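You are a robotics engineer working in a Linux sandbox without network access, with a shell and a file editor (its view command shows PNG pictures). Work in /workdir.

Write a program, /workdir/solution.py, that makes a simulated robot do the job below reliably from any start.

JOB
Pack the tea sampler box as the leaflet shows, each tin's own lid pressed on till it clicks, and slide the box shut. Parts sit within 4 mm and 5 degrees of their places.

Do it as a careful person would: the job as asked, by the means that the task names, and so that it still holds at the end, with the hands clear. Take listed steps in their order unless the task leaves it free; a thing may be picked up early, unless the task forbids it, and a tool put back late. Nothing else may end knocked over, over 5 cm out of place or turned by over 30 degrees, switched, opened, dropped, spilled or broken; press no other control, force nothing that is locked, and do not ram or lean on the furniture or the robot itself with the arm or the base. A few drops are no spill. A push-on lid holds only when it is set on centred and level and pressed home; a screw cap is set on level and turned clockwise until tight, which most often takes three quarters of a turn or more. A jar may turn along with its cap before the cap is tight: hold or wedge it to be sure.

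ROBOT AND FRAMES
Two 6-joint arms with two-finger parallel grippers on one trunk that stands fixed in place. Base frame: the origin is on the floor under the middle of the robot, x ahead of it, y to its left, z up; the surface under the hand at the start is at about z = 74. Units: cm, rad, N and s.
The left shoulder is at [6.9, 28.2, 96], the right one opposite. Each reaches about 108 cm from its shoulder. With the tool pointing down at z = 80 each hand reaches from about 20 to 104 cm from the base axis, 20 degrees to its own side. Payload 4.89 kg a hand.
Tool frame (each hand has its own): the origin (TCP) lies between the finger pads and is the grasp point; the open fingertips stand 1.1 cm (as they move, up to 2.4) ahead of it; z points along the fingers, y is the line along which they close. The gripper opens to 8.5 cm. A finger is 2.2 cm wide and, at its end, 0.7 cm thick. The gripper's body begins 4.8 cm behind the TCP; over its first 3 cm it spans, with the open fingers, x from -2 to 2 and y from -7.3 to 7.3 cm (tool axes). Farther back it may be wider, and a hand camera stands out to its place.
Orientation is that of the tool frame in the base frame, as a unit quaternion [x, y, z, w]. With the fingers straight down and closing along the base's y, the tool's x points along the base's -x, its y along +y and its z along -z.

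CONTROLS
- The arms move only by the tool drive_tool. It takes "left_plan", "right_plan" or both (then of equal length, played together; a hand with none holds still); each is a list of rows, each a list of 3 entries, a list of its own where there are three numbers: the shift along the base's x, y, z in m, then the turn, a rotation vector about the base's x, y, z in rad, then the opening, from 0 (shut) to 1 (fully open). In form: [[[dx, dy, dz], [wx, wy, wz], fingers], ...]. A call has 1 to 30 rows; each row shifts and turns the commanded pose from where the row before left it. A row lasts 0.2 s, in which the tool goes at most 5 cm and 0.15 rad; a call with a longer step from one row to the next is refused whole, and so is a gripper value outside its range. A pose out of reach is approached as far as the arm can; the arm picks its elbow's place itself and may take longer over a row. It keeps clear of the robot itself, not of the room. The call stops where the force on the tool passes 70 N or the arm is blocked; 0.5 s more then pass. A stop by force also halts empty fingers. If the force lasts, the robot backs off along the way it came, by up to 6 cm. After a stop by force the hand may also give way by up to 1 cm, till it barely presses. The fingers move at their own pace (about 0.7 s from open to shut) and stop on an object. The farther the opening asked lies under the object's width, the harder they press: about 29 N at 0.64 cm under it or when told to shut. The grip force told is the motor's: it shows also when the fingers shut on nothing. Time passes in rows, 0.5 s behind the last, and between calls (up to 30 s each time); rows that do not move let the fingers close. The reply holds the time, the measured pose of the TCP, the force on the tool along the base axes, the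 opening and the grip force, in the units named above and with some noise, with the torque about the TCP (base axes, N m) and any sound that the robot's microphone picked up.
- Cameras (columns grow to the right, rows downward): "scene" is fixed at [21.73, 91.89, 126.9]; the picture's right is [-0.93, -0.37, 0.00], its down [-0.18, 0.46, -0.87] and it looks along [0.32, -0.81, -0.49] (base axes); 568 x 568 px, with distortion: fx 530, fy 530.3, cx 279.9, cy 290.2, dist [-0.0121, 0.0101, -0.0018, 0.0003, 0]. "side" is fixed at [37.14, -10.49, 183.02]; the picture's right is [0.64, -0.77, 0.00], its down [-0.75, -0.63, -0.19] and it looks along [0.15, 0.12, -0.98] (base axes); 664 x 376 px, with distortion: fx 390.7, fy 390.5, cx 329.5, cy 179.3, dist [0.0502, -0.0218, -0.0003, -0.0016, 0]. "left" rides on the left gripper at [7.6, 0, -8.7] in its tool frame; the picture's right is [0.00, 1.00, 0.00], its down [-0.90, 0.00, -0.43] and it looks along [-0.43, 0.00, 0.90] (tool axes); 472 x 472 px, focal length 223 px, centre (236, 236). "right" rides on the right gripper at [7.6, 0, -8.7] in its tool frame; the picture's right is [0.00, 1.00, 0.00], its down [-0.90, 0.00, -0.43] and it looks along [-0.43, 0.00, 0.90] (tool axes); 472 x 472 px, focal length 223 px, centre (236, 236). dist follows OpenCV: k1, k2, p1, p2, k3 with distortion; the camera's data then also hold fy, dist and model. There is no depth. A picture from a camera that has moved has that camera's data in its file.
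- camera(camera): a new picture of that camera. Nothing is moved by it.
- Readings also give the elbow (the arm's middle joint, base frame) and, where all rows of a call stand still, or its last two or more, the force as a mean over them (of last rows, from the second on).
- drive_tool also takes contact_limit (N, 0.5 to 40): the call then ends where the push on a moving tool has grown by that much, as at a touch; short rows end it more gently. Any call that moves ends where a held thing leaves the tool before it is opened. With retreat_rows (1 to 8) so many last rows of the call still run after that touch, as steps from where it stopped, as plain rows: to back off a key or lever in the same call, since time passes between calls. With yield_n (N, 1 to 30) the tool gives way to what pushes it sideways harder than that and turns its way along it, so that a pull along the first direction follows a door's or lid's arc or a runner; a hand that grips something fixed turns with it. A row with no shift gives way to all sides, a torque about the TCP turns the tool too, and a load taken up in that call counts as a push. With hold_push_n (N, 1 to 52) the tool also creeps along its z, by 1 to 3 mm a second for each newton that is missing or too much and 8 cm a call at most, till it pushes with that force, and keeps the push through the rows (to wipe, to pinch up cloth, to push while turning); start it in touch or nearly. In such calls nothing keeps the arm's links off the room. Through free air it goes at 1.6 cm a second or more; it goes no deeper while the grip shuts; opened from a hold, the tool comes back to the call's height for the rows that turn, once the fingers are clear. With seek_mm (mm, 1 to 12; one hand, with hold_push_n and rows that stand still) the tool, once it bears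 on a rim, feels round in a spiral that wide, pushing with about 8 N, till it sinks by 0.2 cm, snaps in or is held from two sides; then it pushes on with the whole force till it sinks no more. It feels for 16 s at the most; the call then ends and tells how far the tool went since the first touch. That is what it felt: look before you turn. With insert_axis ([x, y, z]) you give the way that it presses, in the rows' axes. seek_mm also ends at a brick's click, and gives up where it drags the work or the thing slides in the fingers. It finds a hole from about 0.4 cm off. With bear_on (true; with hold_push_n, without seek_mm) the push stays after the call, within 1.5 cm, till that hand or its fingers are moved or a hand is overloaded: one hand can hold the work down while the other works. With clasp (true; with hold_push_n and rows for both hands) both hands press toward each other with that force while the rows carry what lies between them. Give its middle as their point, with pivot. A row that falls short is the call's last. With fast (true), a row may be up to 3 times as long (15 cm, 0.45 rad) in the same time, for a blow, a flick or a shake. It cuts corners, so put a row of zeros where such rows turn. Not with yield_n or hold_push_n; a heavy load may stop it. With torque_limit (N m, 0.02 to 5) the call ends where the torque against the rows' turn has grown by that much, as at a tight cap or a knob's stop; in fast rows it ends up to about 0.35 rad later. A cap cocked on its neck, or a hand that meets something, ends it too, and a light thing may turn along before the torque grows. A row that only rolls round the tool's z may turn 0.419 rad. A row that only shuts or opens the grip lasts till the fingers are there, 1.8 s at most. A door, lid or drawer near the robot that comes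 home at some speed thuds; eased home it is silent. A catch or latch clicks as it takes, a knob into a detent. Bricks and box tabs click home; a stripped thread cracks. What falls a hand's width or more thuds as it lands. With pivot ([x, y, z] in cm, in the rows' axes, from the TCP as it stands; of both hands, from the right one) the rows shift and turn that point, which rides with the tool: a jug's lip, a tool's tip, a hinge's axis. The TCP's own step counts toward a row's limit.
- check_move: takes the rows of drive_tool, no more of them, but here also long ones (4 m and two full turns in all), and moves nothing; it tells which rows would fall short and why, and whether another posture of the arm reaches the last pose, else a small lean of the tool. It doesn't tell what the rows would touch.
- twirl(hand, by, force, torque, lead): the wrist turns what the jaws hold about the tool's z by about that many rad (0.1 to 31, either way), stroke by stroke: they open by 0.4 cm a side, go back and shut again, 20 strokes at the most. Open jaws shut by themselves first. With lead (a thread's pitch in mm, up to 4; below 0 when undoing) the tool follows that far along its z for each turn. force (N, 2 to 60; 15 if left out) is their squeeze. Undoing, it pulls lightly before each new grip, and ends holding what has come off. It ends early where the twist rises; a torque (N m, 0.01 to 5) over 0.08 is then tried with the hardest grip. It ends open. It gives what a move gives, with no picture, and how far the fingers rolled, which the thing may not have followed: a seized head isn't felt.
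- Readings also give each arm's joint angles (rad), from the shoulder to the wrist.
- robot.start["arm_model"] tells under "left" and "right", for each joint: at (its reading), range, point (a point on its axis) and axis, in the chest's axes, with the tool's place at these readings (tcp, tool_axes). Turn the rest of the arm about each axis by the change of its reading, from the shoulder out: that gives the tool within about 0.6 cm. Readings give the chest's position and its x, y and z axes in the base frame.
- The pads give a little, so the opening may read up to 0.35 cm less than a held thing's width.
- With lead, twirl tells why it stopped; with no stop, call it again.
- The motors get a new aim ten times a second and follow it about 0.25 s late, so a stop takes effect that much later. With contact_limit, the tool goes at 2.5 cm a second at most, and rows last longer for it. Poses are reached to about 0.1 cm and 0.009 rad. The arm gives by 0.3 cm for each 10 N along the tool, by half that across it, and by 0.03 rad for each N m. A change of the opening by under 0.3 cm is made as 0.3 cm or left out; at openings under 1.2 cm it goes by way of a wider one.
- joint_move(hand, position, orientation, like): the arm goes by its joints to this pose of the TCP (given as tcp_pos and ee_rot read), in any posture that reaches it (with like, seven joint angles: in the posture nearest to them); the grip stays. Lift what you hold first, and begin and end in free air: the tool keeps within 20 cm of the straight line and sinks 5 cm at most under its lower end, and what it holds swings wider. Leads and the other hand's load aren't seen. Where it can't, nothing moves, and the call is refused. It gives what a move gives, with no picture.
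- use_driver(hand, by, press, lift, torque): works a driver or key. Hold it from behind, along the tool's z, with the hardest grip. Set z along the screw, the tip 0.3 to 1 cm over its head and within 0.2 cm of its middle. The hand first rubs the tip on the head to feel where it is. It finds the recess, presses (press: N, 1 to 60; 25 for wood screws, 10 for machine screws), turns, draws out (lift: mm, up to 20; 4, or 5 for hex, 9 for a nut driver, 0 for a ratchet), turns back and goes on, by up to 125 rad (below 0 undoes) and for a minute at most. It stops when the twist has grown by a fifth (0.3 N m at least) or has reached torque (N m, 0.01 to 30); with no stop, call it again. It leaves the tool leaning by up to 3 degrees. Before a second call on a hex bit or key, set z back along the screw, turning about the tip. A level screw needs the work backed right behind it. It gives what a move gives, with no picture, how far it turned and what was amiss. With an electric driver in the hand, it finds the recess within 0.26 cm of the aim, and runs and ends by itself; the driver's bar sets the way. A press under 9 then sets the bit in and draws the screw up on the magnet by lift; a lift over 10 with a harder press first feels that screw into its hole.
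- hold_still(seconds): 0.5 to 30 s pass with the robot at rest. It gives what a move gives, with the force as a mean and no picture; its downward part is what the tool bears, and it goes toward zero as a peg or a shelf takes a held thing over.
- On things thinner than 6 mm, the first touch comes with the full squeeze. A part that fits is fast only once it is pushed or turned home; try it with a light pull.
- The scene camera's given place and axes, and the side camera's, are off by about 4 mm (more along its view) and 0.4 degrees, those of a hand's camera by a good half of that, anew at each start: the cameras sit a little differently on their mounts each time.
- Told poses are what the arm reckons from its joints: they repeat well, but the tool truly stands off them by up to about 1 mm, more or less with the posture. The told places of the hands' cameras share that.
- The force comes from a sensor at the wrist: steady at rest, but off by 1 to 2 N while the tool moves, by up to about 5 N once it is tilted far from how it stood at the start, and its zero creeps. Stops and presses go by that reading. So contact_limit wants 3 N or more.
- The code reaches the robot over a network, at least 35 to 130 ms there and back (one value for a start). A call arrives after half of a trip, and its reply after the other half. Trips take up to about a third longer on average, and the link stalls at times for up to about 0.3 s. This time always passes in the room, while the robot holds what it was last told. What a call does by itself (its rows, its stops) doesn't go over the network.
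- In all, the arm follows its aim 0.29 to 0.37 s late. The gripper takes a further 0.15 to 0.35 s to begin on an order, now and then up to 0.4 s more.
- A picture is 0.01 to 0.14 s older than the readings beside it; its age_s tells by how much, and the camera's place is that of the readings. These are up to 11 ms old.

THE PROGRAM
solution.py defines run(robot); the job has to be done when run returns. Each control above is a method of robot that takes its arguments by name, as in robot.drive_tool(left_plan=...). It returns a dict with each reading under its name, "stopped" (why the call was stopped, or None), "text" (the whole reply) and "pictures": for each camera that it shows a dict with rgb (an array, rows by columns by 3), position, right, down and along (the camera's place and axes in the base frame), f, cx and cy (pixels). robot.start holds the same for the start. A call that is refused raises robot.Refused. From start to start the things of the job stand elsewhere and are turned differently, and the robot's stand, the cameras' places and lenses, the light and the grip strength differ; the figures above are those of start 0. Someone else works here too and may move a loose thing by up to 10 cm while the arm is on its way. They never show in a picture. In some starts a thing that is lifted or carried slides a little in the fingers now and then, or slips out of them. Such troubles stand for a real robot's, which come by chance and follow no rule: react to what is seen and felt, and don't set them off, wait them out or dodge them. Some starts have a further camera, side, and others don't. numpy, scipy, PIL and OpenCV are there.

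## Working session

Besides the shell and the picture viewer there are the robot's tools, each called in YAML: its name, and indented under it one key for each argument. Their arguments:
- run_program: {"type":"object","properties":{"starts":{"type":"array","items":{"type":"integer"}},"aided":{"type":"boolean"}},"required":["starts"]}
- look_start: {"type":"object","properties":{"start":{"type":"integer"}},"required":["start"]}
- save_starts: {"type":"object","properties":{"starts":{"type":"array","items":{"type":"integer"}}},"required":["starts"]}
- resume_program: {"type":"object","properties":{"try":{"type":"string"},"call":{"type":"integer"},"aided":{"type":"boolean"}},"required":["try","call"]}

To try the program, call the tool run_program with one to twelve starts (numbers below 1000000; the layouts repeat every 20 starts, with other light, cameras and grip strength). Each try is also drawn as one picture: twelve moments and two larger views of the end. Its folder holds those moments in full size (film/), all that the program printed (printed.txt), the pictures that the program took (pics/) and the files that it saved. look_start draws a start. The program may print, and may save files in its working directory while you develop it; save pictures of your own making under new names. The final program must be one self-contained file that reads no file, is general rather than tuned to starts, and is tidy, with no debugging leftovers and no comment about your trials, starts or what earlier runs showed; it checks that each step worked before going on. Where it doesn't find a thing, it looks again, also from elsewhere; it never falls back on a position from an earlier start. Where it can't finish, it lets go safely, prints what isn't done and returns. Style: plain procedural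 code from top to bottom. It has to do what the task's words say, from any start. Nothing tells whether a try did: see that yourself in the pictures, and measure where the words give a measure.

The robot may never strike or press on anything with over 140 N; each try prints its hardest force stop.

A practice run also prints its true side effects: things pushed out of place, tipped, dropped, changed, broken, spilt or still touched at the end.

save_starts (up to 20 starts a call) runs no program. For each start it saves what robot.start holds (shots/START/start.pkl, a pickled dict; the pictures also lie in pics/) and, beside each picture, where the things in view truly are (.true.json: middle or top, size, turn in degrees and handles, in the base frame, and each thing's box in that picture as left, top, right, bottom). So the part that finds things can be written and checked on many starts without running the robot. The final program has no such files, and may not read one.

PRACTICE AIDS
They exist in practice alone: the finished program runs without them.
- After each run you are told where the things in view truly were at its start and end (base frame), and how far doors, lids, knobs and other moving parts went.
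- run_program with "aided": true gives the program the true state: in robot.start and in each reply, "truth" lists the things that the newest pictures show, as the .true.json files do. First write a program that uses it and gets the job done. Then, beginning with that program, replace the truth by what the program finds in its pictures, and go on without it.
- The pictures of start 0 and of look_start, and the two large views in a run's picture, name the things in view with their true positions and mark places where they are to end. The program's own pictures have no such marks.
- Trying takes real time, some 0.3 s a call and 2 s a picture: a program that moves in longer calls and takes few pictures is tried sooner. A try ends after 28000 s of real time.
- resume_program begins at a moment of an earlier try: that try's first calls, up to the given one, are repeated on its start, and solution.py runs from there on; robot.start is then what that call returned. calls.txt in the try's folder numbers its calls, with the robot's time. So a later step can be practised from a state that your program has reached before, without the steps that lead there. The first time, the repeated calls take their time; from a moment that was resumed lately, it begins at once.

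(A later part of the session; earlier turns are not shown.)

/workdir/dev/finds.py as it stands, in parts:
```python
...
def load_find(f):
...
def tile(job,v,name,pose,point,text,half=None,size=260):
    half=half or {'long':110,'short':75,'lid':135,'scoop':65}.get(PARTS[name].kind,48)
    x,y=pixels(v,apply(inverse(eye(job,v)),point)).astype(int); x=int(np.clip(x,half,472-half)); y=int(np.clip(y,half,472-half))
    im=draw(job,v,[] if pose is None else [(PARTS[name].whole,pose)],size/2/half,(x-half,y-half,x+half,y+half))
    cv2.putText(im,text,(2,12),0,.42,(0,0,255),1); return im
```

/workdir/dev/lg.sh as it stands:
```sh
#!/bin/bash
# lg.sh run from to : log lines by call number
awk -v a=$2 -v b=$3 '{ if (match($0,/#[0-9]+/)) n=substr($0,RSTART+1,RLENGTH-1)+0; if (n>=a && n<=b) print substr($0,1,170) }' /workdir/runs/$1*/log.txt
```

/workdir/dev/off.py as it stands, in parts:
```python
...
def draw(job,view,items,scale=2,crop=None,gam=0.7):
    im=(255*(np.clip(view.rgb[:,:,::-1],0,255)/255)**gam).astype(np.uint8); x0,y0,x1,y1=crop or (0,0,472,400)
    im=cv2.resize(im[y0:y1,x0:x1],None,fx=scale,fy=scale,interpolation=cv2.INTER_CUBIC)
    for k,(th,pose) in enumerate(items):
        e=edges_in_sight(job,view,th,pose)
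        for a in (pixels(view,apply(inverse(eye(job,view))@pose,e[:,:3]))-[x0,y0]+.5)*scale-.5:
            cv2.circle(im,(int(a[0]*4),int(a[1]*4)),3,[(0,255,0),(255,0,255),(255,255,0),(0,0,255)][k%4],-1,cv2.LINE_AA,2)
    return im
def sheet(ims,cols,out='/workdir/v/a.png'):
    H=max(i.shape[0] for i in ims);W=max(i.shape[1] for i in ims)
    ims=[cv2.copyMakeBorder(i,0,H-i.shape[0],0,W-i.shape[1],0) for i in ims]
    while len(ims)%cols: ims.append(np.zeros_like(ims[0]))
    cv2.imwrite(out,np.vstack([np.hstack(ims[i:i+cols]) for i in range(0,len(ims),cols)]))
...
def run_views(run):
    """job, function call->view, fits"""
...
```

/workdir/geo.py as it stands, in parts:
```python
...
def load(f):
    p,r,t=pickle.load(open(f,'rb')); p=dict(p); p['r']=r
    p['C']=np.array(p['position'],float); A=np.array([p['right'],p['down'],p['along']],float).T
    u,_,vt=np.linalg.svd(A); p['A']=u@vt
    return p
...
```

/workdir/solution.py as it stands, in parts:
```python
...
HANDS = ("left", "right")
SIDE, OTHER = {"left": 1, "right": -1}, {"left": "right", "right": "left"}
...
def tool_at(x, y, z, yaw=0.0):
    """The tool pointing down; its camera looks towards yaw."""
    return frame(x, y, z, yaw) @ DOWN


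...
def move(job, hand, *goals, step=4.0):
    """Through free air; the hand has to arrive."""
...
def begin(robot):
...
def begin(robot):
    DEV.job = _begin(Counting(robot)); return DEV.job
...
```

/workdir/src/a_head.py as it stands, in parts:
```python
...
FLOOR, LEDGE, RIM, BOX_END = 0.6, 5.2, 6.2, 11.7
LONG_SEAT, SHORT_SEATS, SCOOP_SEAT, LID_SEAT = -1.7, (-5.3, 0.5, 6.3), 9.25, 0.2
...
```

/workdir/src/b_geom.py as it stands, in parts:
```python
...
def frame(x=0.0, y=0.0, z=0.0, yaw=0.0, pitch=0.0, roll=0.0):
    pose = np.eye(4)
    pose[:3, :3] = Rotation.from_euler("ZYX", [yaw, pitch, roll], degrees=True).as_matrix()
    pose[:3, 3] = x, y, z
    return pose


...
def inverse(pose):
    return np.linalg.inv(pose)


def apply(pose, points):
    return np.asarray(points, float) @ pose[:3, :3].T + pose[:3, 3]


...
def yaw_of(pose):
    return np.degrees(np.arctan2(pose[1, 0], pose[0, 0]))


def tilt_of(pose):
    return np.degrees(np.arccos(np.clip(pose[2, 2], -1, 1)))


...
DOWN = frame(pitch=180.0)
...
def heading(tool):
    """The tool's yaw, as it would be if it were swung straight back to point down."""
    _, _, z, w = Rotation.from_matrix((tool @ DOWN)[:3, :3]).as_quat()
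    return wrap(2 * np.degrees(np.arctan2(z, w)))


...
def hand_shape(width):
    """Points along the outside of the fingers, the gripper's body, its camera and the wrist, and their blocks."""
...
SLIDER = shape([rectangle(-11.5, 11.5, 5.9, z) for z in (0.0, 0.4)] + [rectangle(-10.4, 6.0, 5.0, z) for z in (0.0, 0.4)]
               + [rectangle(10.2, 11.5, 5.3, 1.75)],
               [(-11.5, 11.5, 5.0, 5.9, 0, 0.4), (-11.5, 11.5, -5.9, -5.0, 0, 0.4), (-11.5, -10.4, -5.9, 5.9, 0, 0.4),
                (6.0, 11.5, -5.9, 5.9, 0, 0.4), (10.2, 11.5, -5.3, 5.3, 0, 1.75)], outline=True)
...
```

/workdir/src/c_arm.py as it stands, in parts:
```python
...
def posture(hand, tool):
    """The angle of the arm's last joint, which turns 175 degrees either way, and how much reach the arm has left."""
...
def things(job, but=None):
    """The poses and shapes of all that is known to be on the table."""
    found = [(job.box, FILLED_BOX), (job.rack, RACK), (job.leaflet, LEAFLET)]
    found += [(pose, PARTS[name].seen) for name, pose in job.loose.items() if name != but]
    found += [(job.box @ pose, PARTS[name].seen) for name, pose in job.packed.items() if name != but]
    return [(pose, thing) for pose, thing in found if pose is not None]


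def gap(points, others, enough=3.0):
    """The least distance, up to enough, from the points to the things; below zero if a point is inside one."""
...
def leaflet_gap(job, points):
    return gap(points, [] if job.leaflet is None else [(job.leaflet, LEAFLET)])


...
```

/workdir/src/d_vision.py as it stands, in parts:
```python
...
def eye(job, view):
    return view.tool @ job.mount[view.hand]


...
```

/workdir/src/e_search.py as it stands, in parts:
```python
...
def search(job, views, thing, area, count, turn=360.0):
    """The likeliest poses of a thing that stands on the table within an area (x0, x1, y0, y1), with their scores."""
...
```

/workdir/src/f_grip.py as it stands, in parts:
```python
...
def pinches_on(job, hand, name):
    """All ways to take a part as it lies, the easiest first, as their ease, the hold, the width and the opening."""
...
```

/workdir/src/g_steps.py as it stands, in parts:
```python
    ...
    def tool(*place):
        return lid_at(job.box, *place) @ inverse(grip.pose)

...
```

```bash
cd /workdir; dev/lg.sh 017_start61 227 384 | cut -c1-150; dev/lg.sh 017_start61 634 664; sed -n 336,345p runs/017_start47/calls.txt | cut -c1-200
```

```text
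  #227 TRUE hibiscus tin (-0.10 -0.02 z2.5 t0)
  #227 refind_box FILLED_BOX 0.93 [-0.03 -0.    0.    0.    0.   -0.03]
  #227 look_over TIN 1.00 [ 0.06 -0.04  0.    0.    0.    0.  ]
#227 t=375 pack ['cacao tin']
  #229 spot TIN 1.00 [-0.02  0.23  0.    0.    0.    0.  ]
  #231 l lim 5.0 box[ 3.47 28.68  5.18] F[-0.1 -0.2  0.4] w5.85  
  #234 TROUBLE in fetch: the fingers missed the cacao tin
#234 t=388 relocate ['cacao tin']
#234 t=388 survey []
  box [ 73.12 -10.2   74.08] -14.1 lost set()
  #277 refind_box FILLED_BOX 0.96 [0.08 0.02 0.   0.   0.   0.18]
  #277 found 13s 0.67 base[88.78 10.73 75.63] box[10.07 24.08  1.57] tilt 0 yaw -1
#277 t=443 fetch_askew ['right', 'cacao tin']
  pinches 68 0s best 0.45 w4.6
  handover 0s None
  #282 r lim 5.0 box[ 8.87 22.94  4.46] F[-0.1  0.2 -0.2] w5.11 row 5 (right hand): TOUCH 
  #283 TROUBLE in fetch_askew: the fingers missed the cacao tin
#283 t=467 relocate ['cacao tin']
#283 t=467 survey []
  box [ 73.13 -10.21  74.08] -14.1 lost set()
  #327 refind_box FILLED_BOX 0.95 [0.07 0.01 0.   0.   0.   0.2 ]
  #327 found 12s 0.66 base[88.77 10.73 75.61] box[10.07 24.08  1.56] tilt 0 yaw -20
#327 t=528 fetch_askew ['right', 'cacao tin']
  pinches 103 1s best 0.60 w4.6
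  handover 0s None
  #330 r lim 5.0 box[ 8.88 22.41  4.83] F[-0.4  0.6 -0.8] w5.66 row 2 (right hand): TOUCH 
  #331 TROUBLE in fetch_askew: the fingers missed the cacao tin
#331 t=548 relocate ['cacao tin']
#331 t=548 survey []
  box [ 73.14 -10.2   74.08] -14.1 lost set()
  #378 refind_box FILLED_BOX 0.90 [0.09 0.   0.   0.   0.   0.17]
  #378 found 13s 0.64 base[88.77 10.73 75.63] box[10.04 24.08  1.57] tilt 0 yaw 11
#378 t=614 fetch_askew ['right', 'cacao tin']
  pinches 111 1s best 0.71 w4.6
  handover 0s None
  #382 r lim 5.0 box[ 9.38 23.45  3.59] F[-1.5  1.3  1.6] w5.62  
  #383 r fingers 3.80 -> 4.56 grip 24.3
  #384 r lim 10.0 box[ 8.72 22.86  4.73] F[-0.5  0.1 -0.6] w4.56  
  #384 TROUBLE in fetch_askew: the cacao tin has to be laid down and taken again
  #634 TRUE short divider-5.3 (-0.04 -0.13 z2.4 t0 y90); rooibos tin (-0.36 -0.45 z2.5 t0); blue pea tin (-0.11 -0.33 z2.5 t0); fennel tin (-0.13 -0.12 z2.5 t0); rooibos 
  #634 refind_box FILLED_BOX 1.00 [-0.05 -0.24  0.    0.    0.    0.66]
#634 t=1068 pack ['sliding lid']
  #636 spot SLIDER 0.92 [-0.    0.08  0.    0.    0.   -0.02]
  #639 r lim 5.0 box[  2.26 -22.77   2.94] F[ 0.5 -0.6  0.6] w2.85  
  #640 r fingers 0.55 -> 1.4 grip 32.9
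#640 t=1078 insert_lid []
  #647 insert_lid SLIDER 0.97 [ 0.07  0.05 -0.04 -0.04  0.11  0.52]
  #647 refind_box FILLED_BOX 0.97 [ 0.02 -0.03  0.    0.    0.    0.11]
  #649 l lim 3.0 box[-12.85   0.01   5.07] F[0.1 0.  0.1] w2.96  
  #651 r lim 8.0 box[31.73 -0.16  8.44] F[-0.3 -1.9 -0.2] w1.4  
  #652 r lim 10.0 box[19.29 -0.16  8.18] F[-0.2 -1.4 -0.7] w1.4  
  #654 r lim 10.0 box[10.03 -0.11  8.2 ] F[ 1.3 -3.7 -0.1] w2.65 row 25 (right hand): TOUCH 
  #662 TRUE long divider (0.02 -0.04 z2.4 t2 y0); sliding lid (0.02 0.04 z6.1 t0 y0)
  #662 refind_box FILLED_BOX 0.99 [ 0.06  0.    0.    0.    0.   -0.4 ]
  #662 look_over SLIDER 0.57 [-0.39  0.07  0.    0.    0.   -0.33]
#662 t=1129 relocate ['sliding lid']
#662 t=1129 survey []
  box [72.28 -9.88 74.08] -74.3 lost {'sliding lid'}
336 511.1 s drive_tool
337 512.9 s drive_tool
338 516.0 s drive_tool
339 516.9 s drive_tool
340 517.8 s drive_tool
341 518.7 s drive_tool
342 519.6 s drive_tool
343 520.4 s drive_tool
344 524.1 s drive_tool
345 525.0 s drive_tool
```

```bash
cd /workdir; python3 - <<'EOF'
import pickle,json
s=pickle.load(open('shots/7/start.pkl','rb'))
print(s.keys()); 
print(json.dumps(s['arm_model']['left'],default=lambda a:a.tolist()))
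print(s['left_joint angles'], s['left_tcp_pos'], s['chest position'])
EOF
python3 - <<'EOF'
exec(open('/workdir/dev/off.py').read())
for n in (343,385):
    st=pickle.load(open(f'runs/017_start47/state_{n}.pkl','rb')); a=st['aim']['left']; print(n,a[:3,3],heading(a),tilt_of(a@DOWN),posture('left',a))
print(st['loose']['mint cap'][:3,3])
EOF
```

```text
dict_keys(['stopped', 'text', 'clock', 'left_tcp_pos', 'left_ee_rot', 'left_ft_force', 'left_torque', 'left_gripper_width', 'left_grip_force', 'left_joint angles', 'left_elbow', 'right_tcp_pos', 'right_ee_rot', 'right_ft_force', 'right_torque', 'right_gripper_width', 'right_grip_force', 'right_joint angles', 'right_elbow', 'chest position', 'chest axes', 'pictures', 'arm_model'])
{"at": [-0.22829, -0.21921, 0.0, 1.99962, 1.78146, 1.57289, -0.22794], "range": [[-2.96706, 2.96706], [-1.65806, 1.95477], [0.0, 0.0], [0.03491, 2.86234], [-1.15192, 4.76475], [-2.96706, 2.96706], [-3.05433, 3.05433]], "point": [[6.0, 42.0, 0.0], [9.12, 28.56, 0.0], [9.12, 28.56, 0.0], [-2.84, 39.23, 41.48], [34.5, 47.9, 33.32], [37.38, 35.53, 33.32], [47.12, 37.82, 23.33]], "axis": [[0.0, 0.0, -1.0], [-0.2264, 0.974, 0.0], [0.0, 0.0, 0.0], [-0.2264, 0.974, 0.0], [0.2264, -0.974, 0.0], [0.974, 0.2264, 0.0009], [-0.0004, -0.0023, 1.0]], "slides": [false, false, false, false, false, false, false], "tcp": [47.13, 37.85, 9.13], "tool_axes": [[-1.0, -0.0003, -0.0004], [-0.0003, 1.0, 0.0023], [0.0004, 0.0023, -1.0]]}
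[-0.229, -0.22, 0.0, 2.0, 1.782, 1.573, -0.229] [47.13, 37.84, 105.13] [0.01, -0.01, 95.99]
343 [29.47 37.48 83.64] -0.11459152082900914 0.36236893807144477 (np.float64(-23.610061175540018), np.float64(66.48870965406266))
385 [ 36.     48.    106.015] 0.0 0.0 (np.float64(-37.28581006815793), np.float64(43.2673383964376))
[29.5   37.5   74.015]
```

```bash
cd /workdir; python3 dev/show.py 017_start61 662 3 26,60,446,330; cp v/a.png v/b.png; python3 dev/show.py 016_start1 701 3 26,60,446,330; python3 -c "
import cv2,numpy as np
cv2.imwrite('/workdir/v/a.png',np.vstack([cv2.imread('/workdir/v/b.png'),cv2.imread('/workdir/v/a.png')]))"; grep -h "look_over SLIDER" runs/01*/log.txt
```

```text
  #410 look_over SLIDER 0.86 [ 0.01 -0.01  0.19 -0.18  2.21 -0.01]
  #479 look_over SLIDER 0.85 [ 0.01 -0.1   0.15 -0.24  2.33 -0.18]
  #701 look_over SLIDER 0.68 [-0.24 -0.   -0.16  0.26  1.92 -0.27]
  #423 look_over SLIDER 0.77 [-0.01  0.03 -0.11  0.12  0.66  0.08]
  #430 look_over SLIDER 0.72 [-0.22  0.07 -0.17  0.22  2.04  0.07]
  #662 look_over SLIDER 0.57 [-0.39  0.07  0.    0.    0.   -0.33]
```

View /workdir/v/a.png

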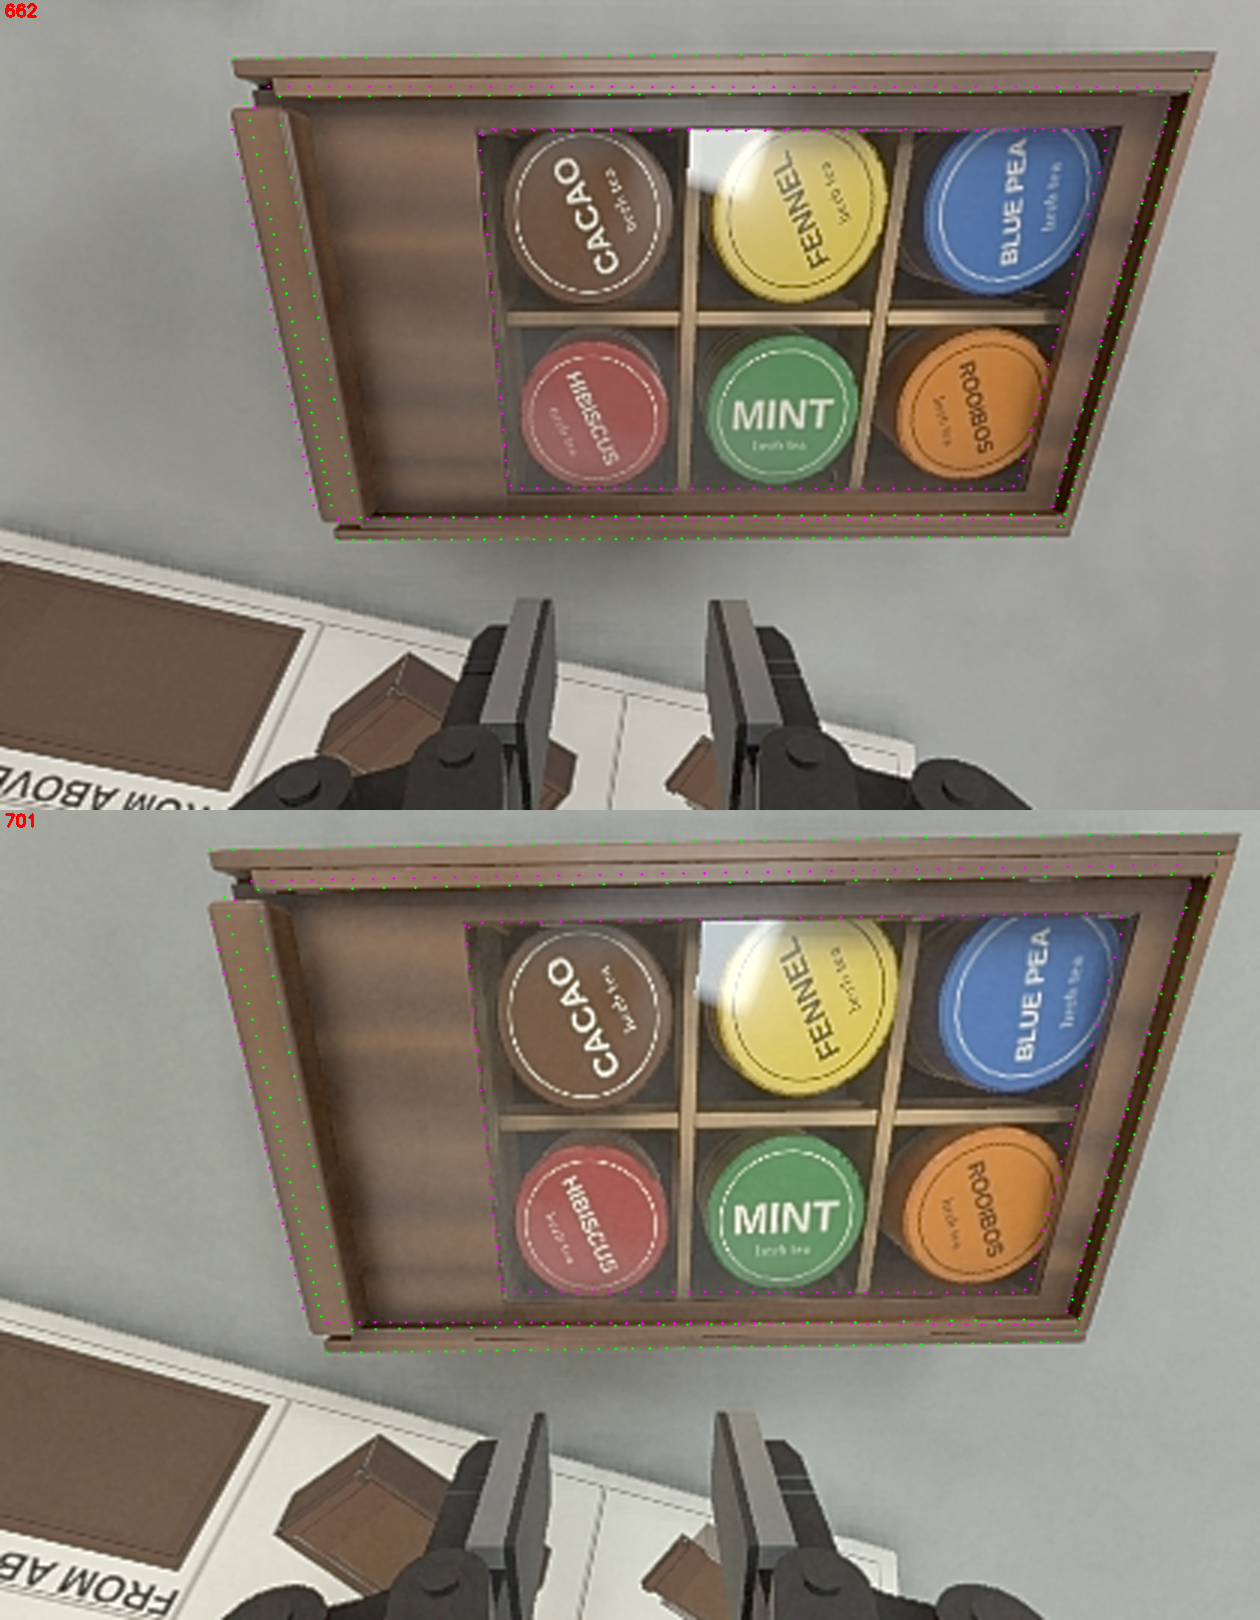

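```bash
cd /workdir; cat > t22.py <<'EOF'
exec(open('/workdir/dev/off.py').read())
ims=[]
for run,c in (('017_start61',662),('016_start1',701)):
    job,view,F=run_views(run); v=view(c)
    L=[x for x in F if x[0]==c]; job.mount[v.hand]=L[0][7]
    box=[x for x in L if x[2]=='FILLED_BOX'][0][4]; seat=box@frame(LID_SEAT,0,LEDGE)
    print(apply(inverse(box),eye(job,v)[:3,3]))
    ims.append(draw(job,v,[(SLIDER,seat)],5,(90,70,220,200),1.0)); ims.append(draw(job,v,[(SLIDER,seat)],5,(320,70,450,200),1.0))
sheet(ims,2)
EOF
python3 t22.py
```

```text
[ 1.838 -2.992 25.344]
[ 1.86  -2.785 24.682]
```

View /workdir/v/a.png

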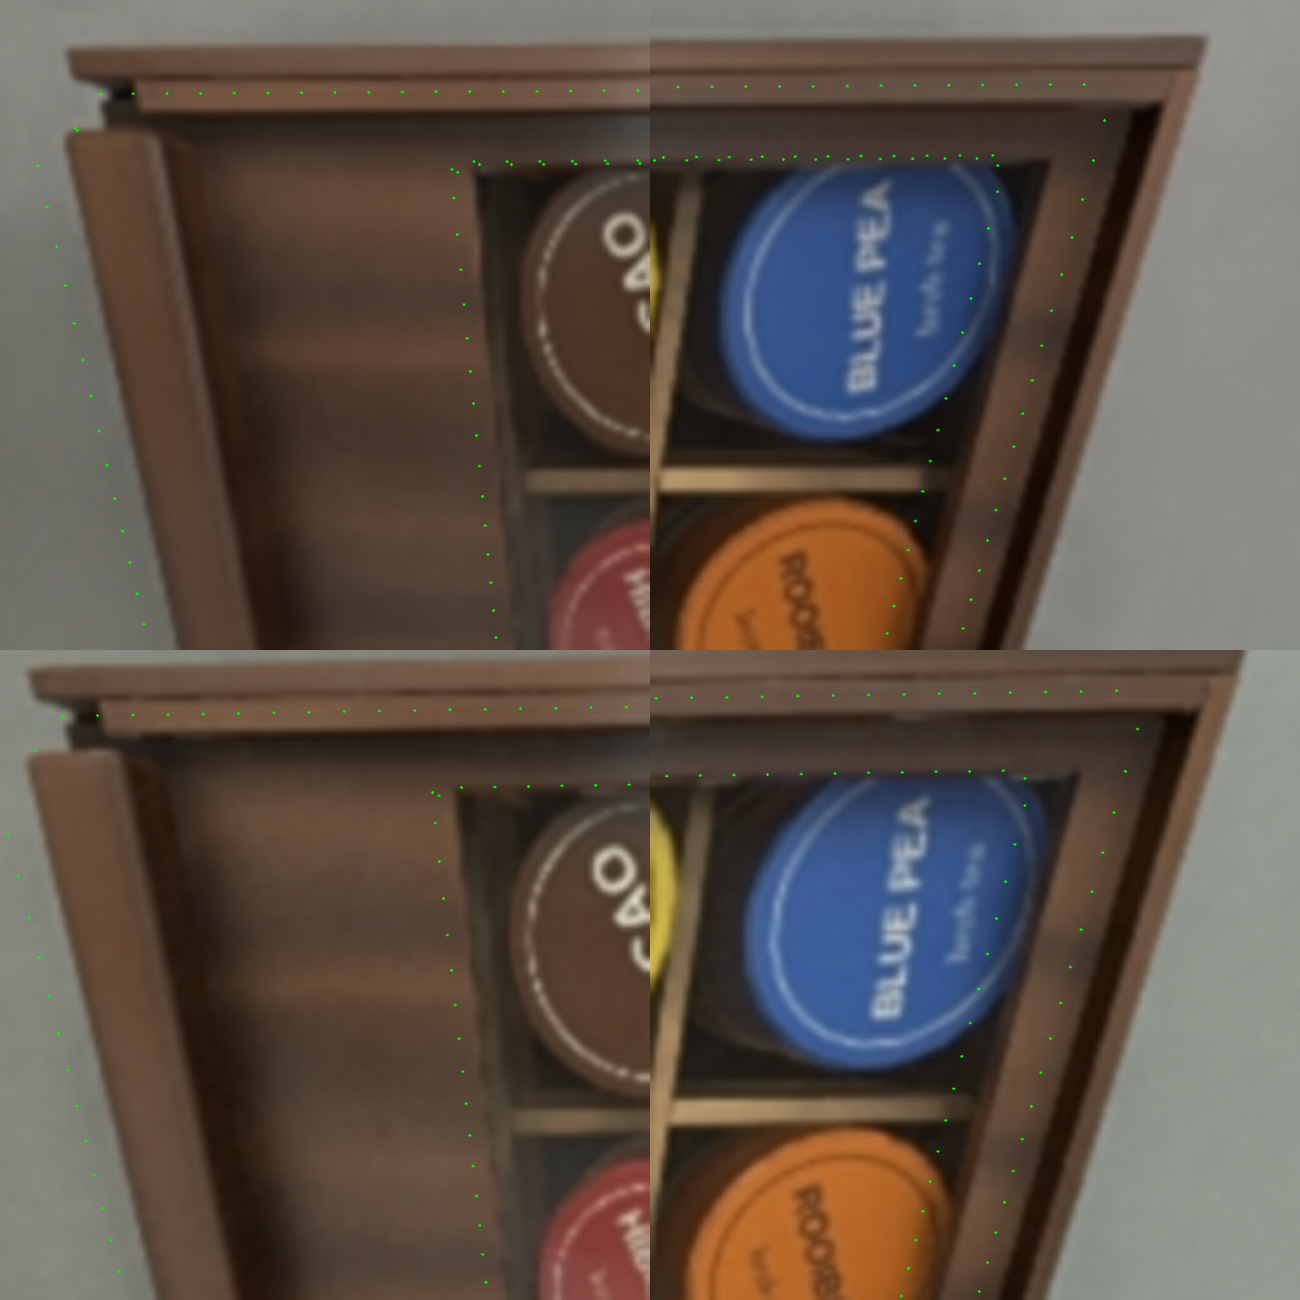

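```bash
cd /workdir; cat src/*.py > solution.py; cat >> solution.py <<'EOF'

def run(robot):
    import pickle
    job = begin(robot); out = []
    job.table = dict.fromkeys(HANDS, 74.0)
    for hand in HANDS: move(job, hand, tool_at(50, SIDE[hand] * 40, 109))
    move(job, 'right', tool_at(62, -52, 110))
    hand = 'left'
    for z, yaws in ((76.3, (0, 120, -120)), (83, (0,)), (92, (0, 120, -120)), (109, (0,))):
      for yaw in yaws:
        for y in range(-42, 70, 8):
            poses = [job.aim[hand], tool_at(50, y, 109, yaw), tool_at(50, y, z, yaw)] + [tool_at(x, y, z, yaw) for x in range(48, 17, -2)]
            rows = [[(s / 100).tolist(), t.tolist(), 1.0] for s, t in map(difference, poses, poses[1:])]
            r = robot.check_move(left_plan=rows)
            out.append((z, yaw, y, {k: v for k, v in r.items() if k != 'pictures'}))
    pickle.dump(out, open('reach.pkl', 'wb'))
    print(out[10][3].keys()); print(out[10][3]['text'][:900])
EOF
```

```text
(no output)
```

run_program:
  starts: [47]
  aided: true

```text
start 47: the program ran to its end; ended at 15 s after 115 calls; force stops 0; side effects: none; picture: runs/018_start47/film.png
truly, at the start (base frame, cm): sampler box middle [57.0, 0.1, 77.1], turned -73.0 degrees; long divider middle [43.4, -23.1, 76.4], turned -88.0 degrees; short divider middle [31.4, -23.4, 76.4], turned -88.0 degrees; short divider middle [35.4, -23.3, 76.4], turned -88.0 degrees; short divider middle [39.4, -23.2, 76.4], turned -88.0 degrees; rooibos tin middle [57.2, 23.8, 75.9], turned 67.0 degrees; mint tin middle [70.5, 19.7, 75.9], turned -165.0 degrees; hibiscus tin middle [33.4, 22.8, 75.9], turned 88.0 degrees; blue pea tin middle [49.2, 33.3, 75.9], turned -150.0 degrees; fennel tin middle [45.1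, 22.2, 75.9], turned 9.0 degrees; cacao tin middle [64.1, 33.8, 75.9], turned 12.0 degrees; caddy scoop middle [61.0, -20.9, 74.9], turned -123.0 degrees; sliding lid middle [35.7, 5.3, 74.9], turned -104.0 degrees; rooibos lid middle [45.5, 45.9, 74.6], turned -100.0 degrees; mint lid middle [29.6, 37.4, 74.6], turned -15.0 degrees; hibiscus lid middle [33.4, 29.4, 74.6], turned -96.0 degrees
truly, at the end (base frame, cm): sampler box middle [57.0, 0.1, 77.1], turned -73.0 degrees; long divider middle [43.4, -23.1, 76.4], turned -88.0 degrees; short divider middle [31.4, -23.4, 76.4], turned -88.0 degrees; short divider middle [35.4, -23.3, 76.4], turned -88.0 degrees; short divider middle [39.4, -23.2, 76.4], turned -88.0 degrees; rooibos tin middle [57.2, 23.8, 75.9], turned 67.0 degrees; mint tin middle [70.5, 19.7, 75.9], turned -165.0 degrees; hibiscus tin middle [33.4, 22.8, 75.9], turned 88.0 degrees; blue pea tin middle [49.2, 33.3, 75.9], turned -150.0 degrees; fennel tin middle [45.1, 22.2, 75.9], turned 9.0 degrees; cacao tin middle [64.1, 33.8, 75.9], turned 12.0 degrees; caddy scoop middle [61.0, -20.9, 74.9], turned -123.0 degrees; sliding lid middle [35.7, 5.3, 74.9], turned -104.0 degrees; rooibos lid middle [45.5, 45.9, 74.6], turned -100.0 degrees; mint lid middle [29.6, 37.4, 74.6], turned -15.0 degrees; hibiscus lid middle [33.4, 29.4, 74.6], turned -96.0 degrees
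dict_keys(['stopped', 'text', 'left hand would fall short', 'truth'])
left hand would fall short: row 11, 12, 13, 14, 15, 16, 17, 18 (row 11: the arm would meet the robot's body; short by 1.3 cm and 0.0 rad; no clear posture reaches the last pose from here)
```

```bash
cd /workdir; cat > t23.py <<'EOF'
exec(open('/workdir/dev/off.py').read())
import re
out=pickle.load(open('runs/018_start47/reach.pkl','rb'))
last=None; why={}
for z,yaw,y,r in out:
    if (z,yaw)!=last: print(); print('z',z,'yaw',yaw,end=': '); last=(z,yaw)
    t=r['text']; m=re.search(r'row ([\d, ]+)',t)
    rows=list(map(int,re.findall(r'\d+',m.group(1)))) if m else []
    reason=re.search(r'\(row \d+: ([^;]*)',t); reason=reason.group(1) if reason else ''
    k=why.setdefault(reason,chr(97+len(why)))
    ok=[i for i in range(2,19) if i not in rows]
    xs=[50-2*(i-2) for i in ok]
    if xs:
        x=min(xs); print(f"y{y}:{'' if max(xs)==50 else str(max(xs))+'-'}{x}{k}({81.7-posture('left',tool_at(x,y,z,yaw))[1]:.0f})",end=' ')
    else: print(f'y{y}:none{k}',end=' ')
print(); print(why)
EOF
python3 t23.py
```

```text
z 76.3 yaw 0: y-42:44-30a(76) y-34:48-28a(68) y-26:24b(59) y-18:18c(50) y-10:18c(42) y-2:18c(34) y6:18c(26) y14:18c(18) y22:26d(16) y30:32d(16) y38:34d(16) y46:34d(16) y54:32d(16) y62:26d(16) 
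z 76.3 yaw 120: y-42:nonea y-34:48-40a(72) y-26:36e(63) y-18:30e(53) y-10:26e(44) y-2:24d(36) y6:24d(28) y14:24d(21) y22:26d(16) y30:32d(16) y38:34d(16) y46:34d(16) y54:32d(16) y62:26d(16) 
z 76.3 yaw -120: y-42:44-30a(76) y-34:48-28a(68) y-26:24b(59) y-18:24d(51) y-10:24d(44) y-2:24d(36) y6:24d(28) y14:24d(21) y22:26d(16) y30:32d(16) y38:34d(16) y46:34d(16) y54:32d(16) y62:36e(24) 
z 83 yaw 0: y-42:44-28a(77) y-34:48-30a(69) y-26:30b(62) y-18:20b(51) y-10:18c(43) y-2:18c(35) y6:18c(28) y14:18c(21) y22:20d(15) y30:28d(16) y38:30d(15) y46:30d(15) y54:28d(16) y62:20d(15) 
z 92 yaw 0: y-42:38-30a(79) y-34:48-30a(71) y-26:30b(64) y-18:22b(55) y-10:18c(46) y-2:18c(39) y6:18c(33) y14:18c(27) y22:18c(22) y30:24d(21) y38:26d(21) y46:26d(21) y54:24d(21) y62:18c(22) 
z 92 yaw 120: y-42:nonea y-34:48-40a(75) y-26:36e(66) y-18:30e(57) y-10:26e(48) y-2:20e(40) y6:18c(33) y14:18c(27) y22:18c(22) y30:24d(21) y38:28d(22) y46:28d(22) y54:22d(21) y62:18c(22) 
z 92 yaw -120: y-42:38-30a(79) y-34:48-28a(71) y-26:26b(63) y-18:20b(54) y-10:18c(46) y-2:18c(39) y6:18c(33) y14:18c(27) y22:18c(22) y30:22d(21) y38:26d(21) y46:26d(21) y54:30e(24) y62:36e(31) 
z 109 yaw 0: y-42:nonea y-34:42-36a(80) y-26:30b(71) y-18:24b(63) y-10:18c(56) y-2:18c(50) y6:18c(45) y14:18c(41) y22:18c(38) y30:18c(37) y38:24d(37) y46:24d(37) y54:18c(37) y62:18c(38) 
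{'joint 3 at its end (1 is at the shoulder)': 'a', 'the arm would meet the other arm': 'b', '': 'c', "the arm would meet the robot's body": 'd', 'joint 6 at its end (1 is at the shoulder)': 'e'}
```

```bash
cd /workdir; cat > t24.py <<'EOF'
exec(open('/workdir/dev/finds.py').read())
for n in (277,327,378):
    job,views,name,place,t=load_find(f'runs/017_start61/find_{n}.pkl')
    st=SimpleNamespace(**pickle.load(open(f'runs/017_start61/state_{n}.pkl','rb')))
    P=pinches_on(st,'right',name)[0]; tool=st.loose[name]@P[1]
    pts=apply(tool,hand_shape(P[3]).edges[:,:3])
    print(n,'true',t['centre'],'seen',apply(st.loose[name],(0,0,1.95)),'tool',apply(inverse(st.box),tool[:3,3]),'tilt',tilt_of(tool@DOWN).round(),'z',tool[:3,2],'head',heading(tool).round(),'open',P[3],'posture',np.round(posture('right',tool),1),'leaflet gap',leaflet_gap(st,pts).round(2), 'others',round(gap(pts,things(st,name)),2))
print(st.leaflet[:3,3],yaw_of(st.leaflet),st.table)
sheet([tile(job,v,name,st.loose[name],st.loose[name][:3,3],'',90,330) for v in views],4)
EOF
python3 t24.py
```

```text
277 true [88.9, 10.7, 75.9] seen [88.782 10.731 76.029] tool [ 9.468 23.522  3.496] tilt 40.0 z [ 0.562  0.311 -0.766] head 29.0 open 5.1 posture [4.  8.4] leaflet gap 0.31 others 0.31
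327 true [88.9, 10.7, 75.9] seen [88.772 10.726 76.012] tool [ 9.587 23.423  3.478] tilt 40.0 z [ 0.491  0.415 -0.766] head 40.0 open 5.6 posture [14.5  8.4] leaflet gap 0.41 others 0.41
378 true [88.9, 10.7, 75.9] seen [88.768 10.731 76.027] tool [ 9.41  23.56   3.493] tilt 40.0 z [ 0.58   0.277 -0.766] head 26.0 open 5.6 posture [0.8 8.3] leaflet gap 0.49 others 0.49
[ 88.343 -14.41   74.077] -0.29391365129507535 {'left': np.float64(74.07729070724686), 'right': np.float64(74.0562045991134)}
```

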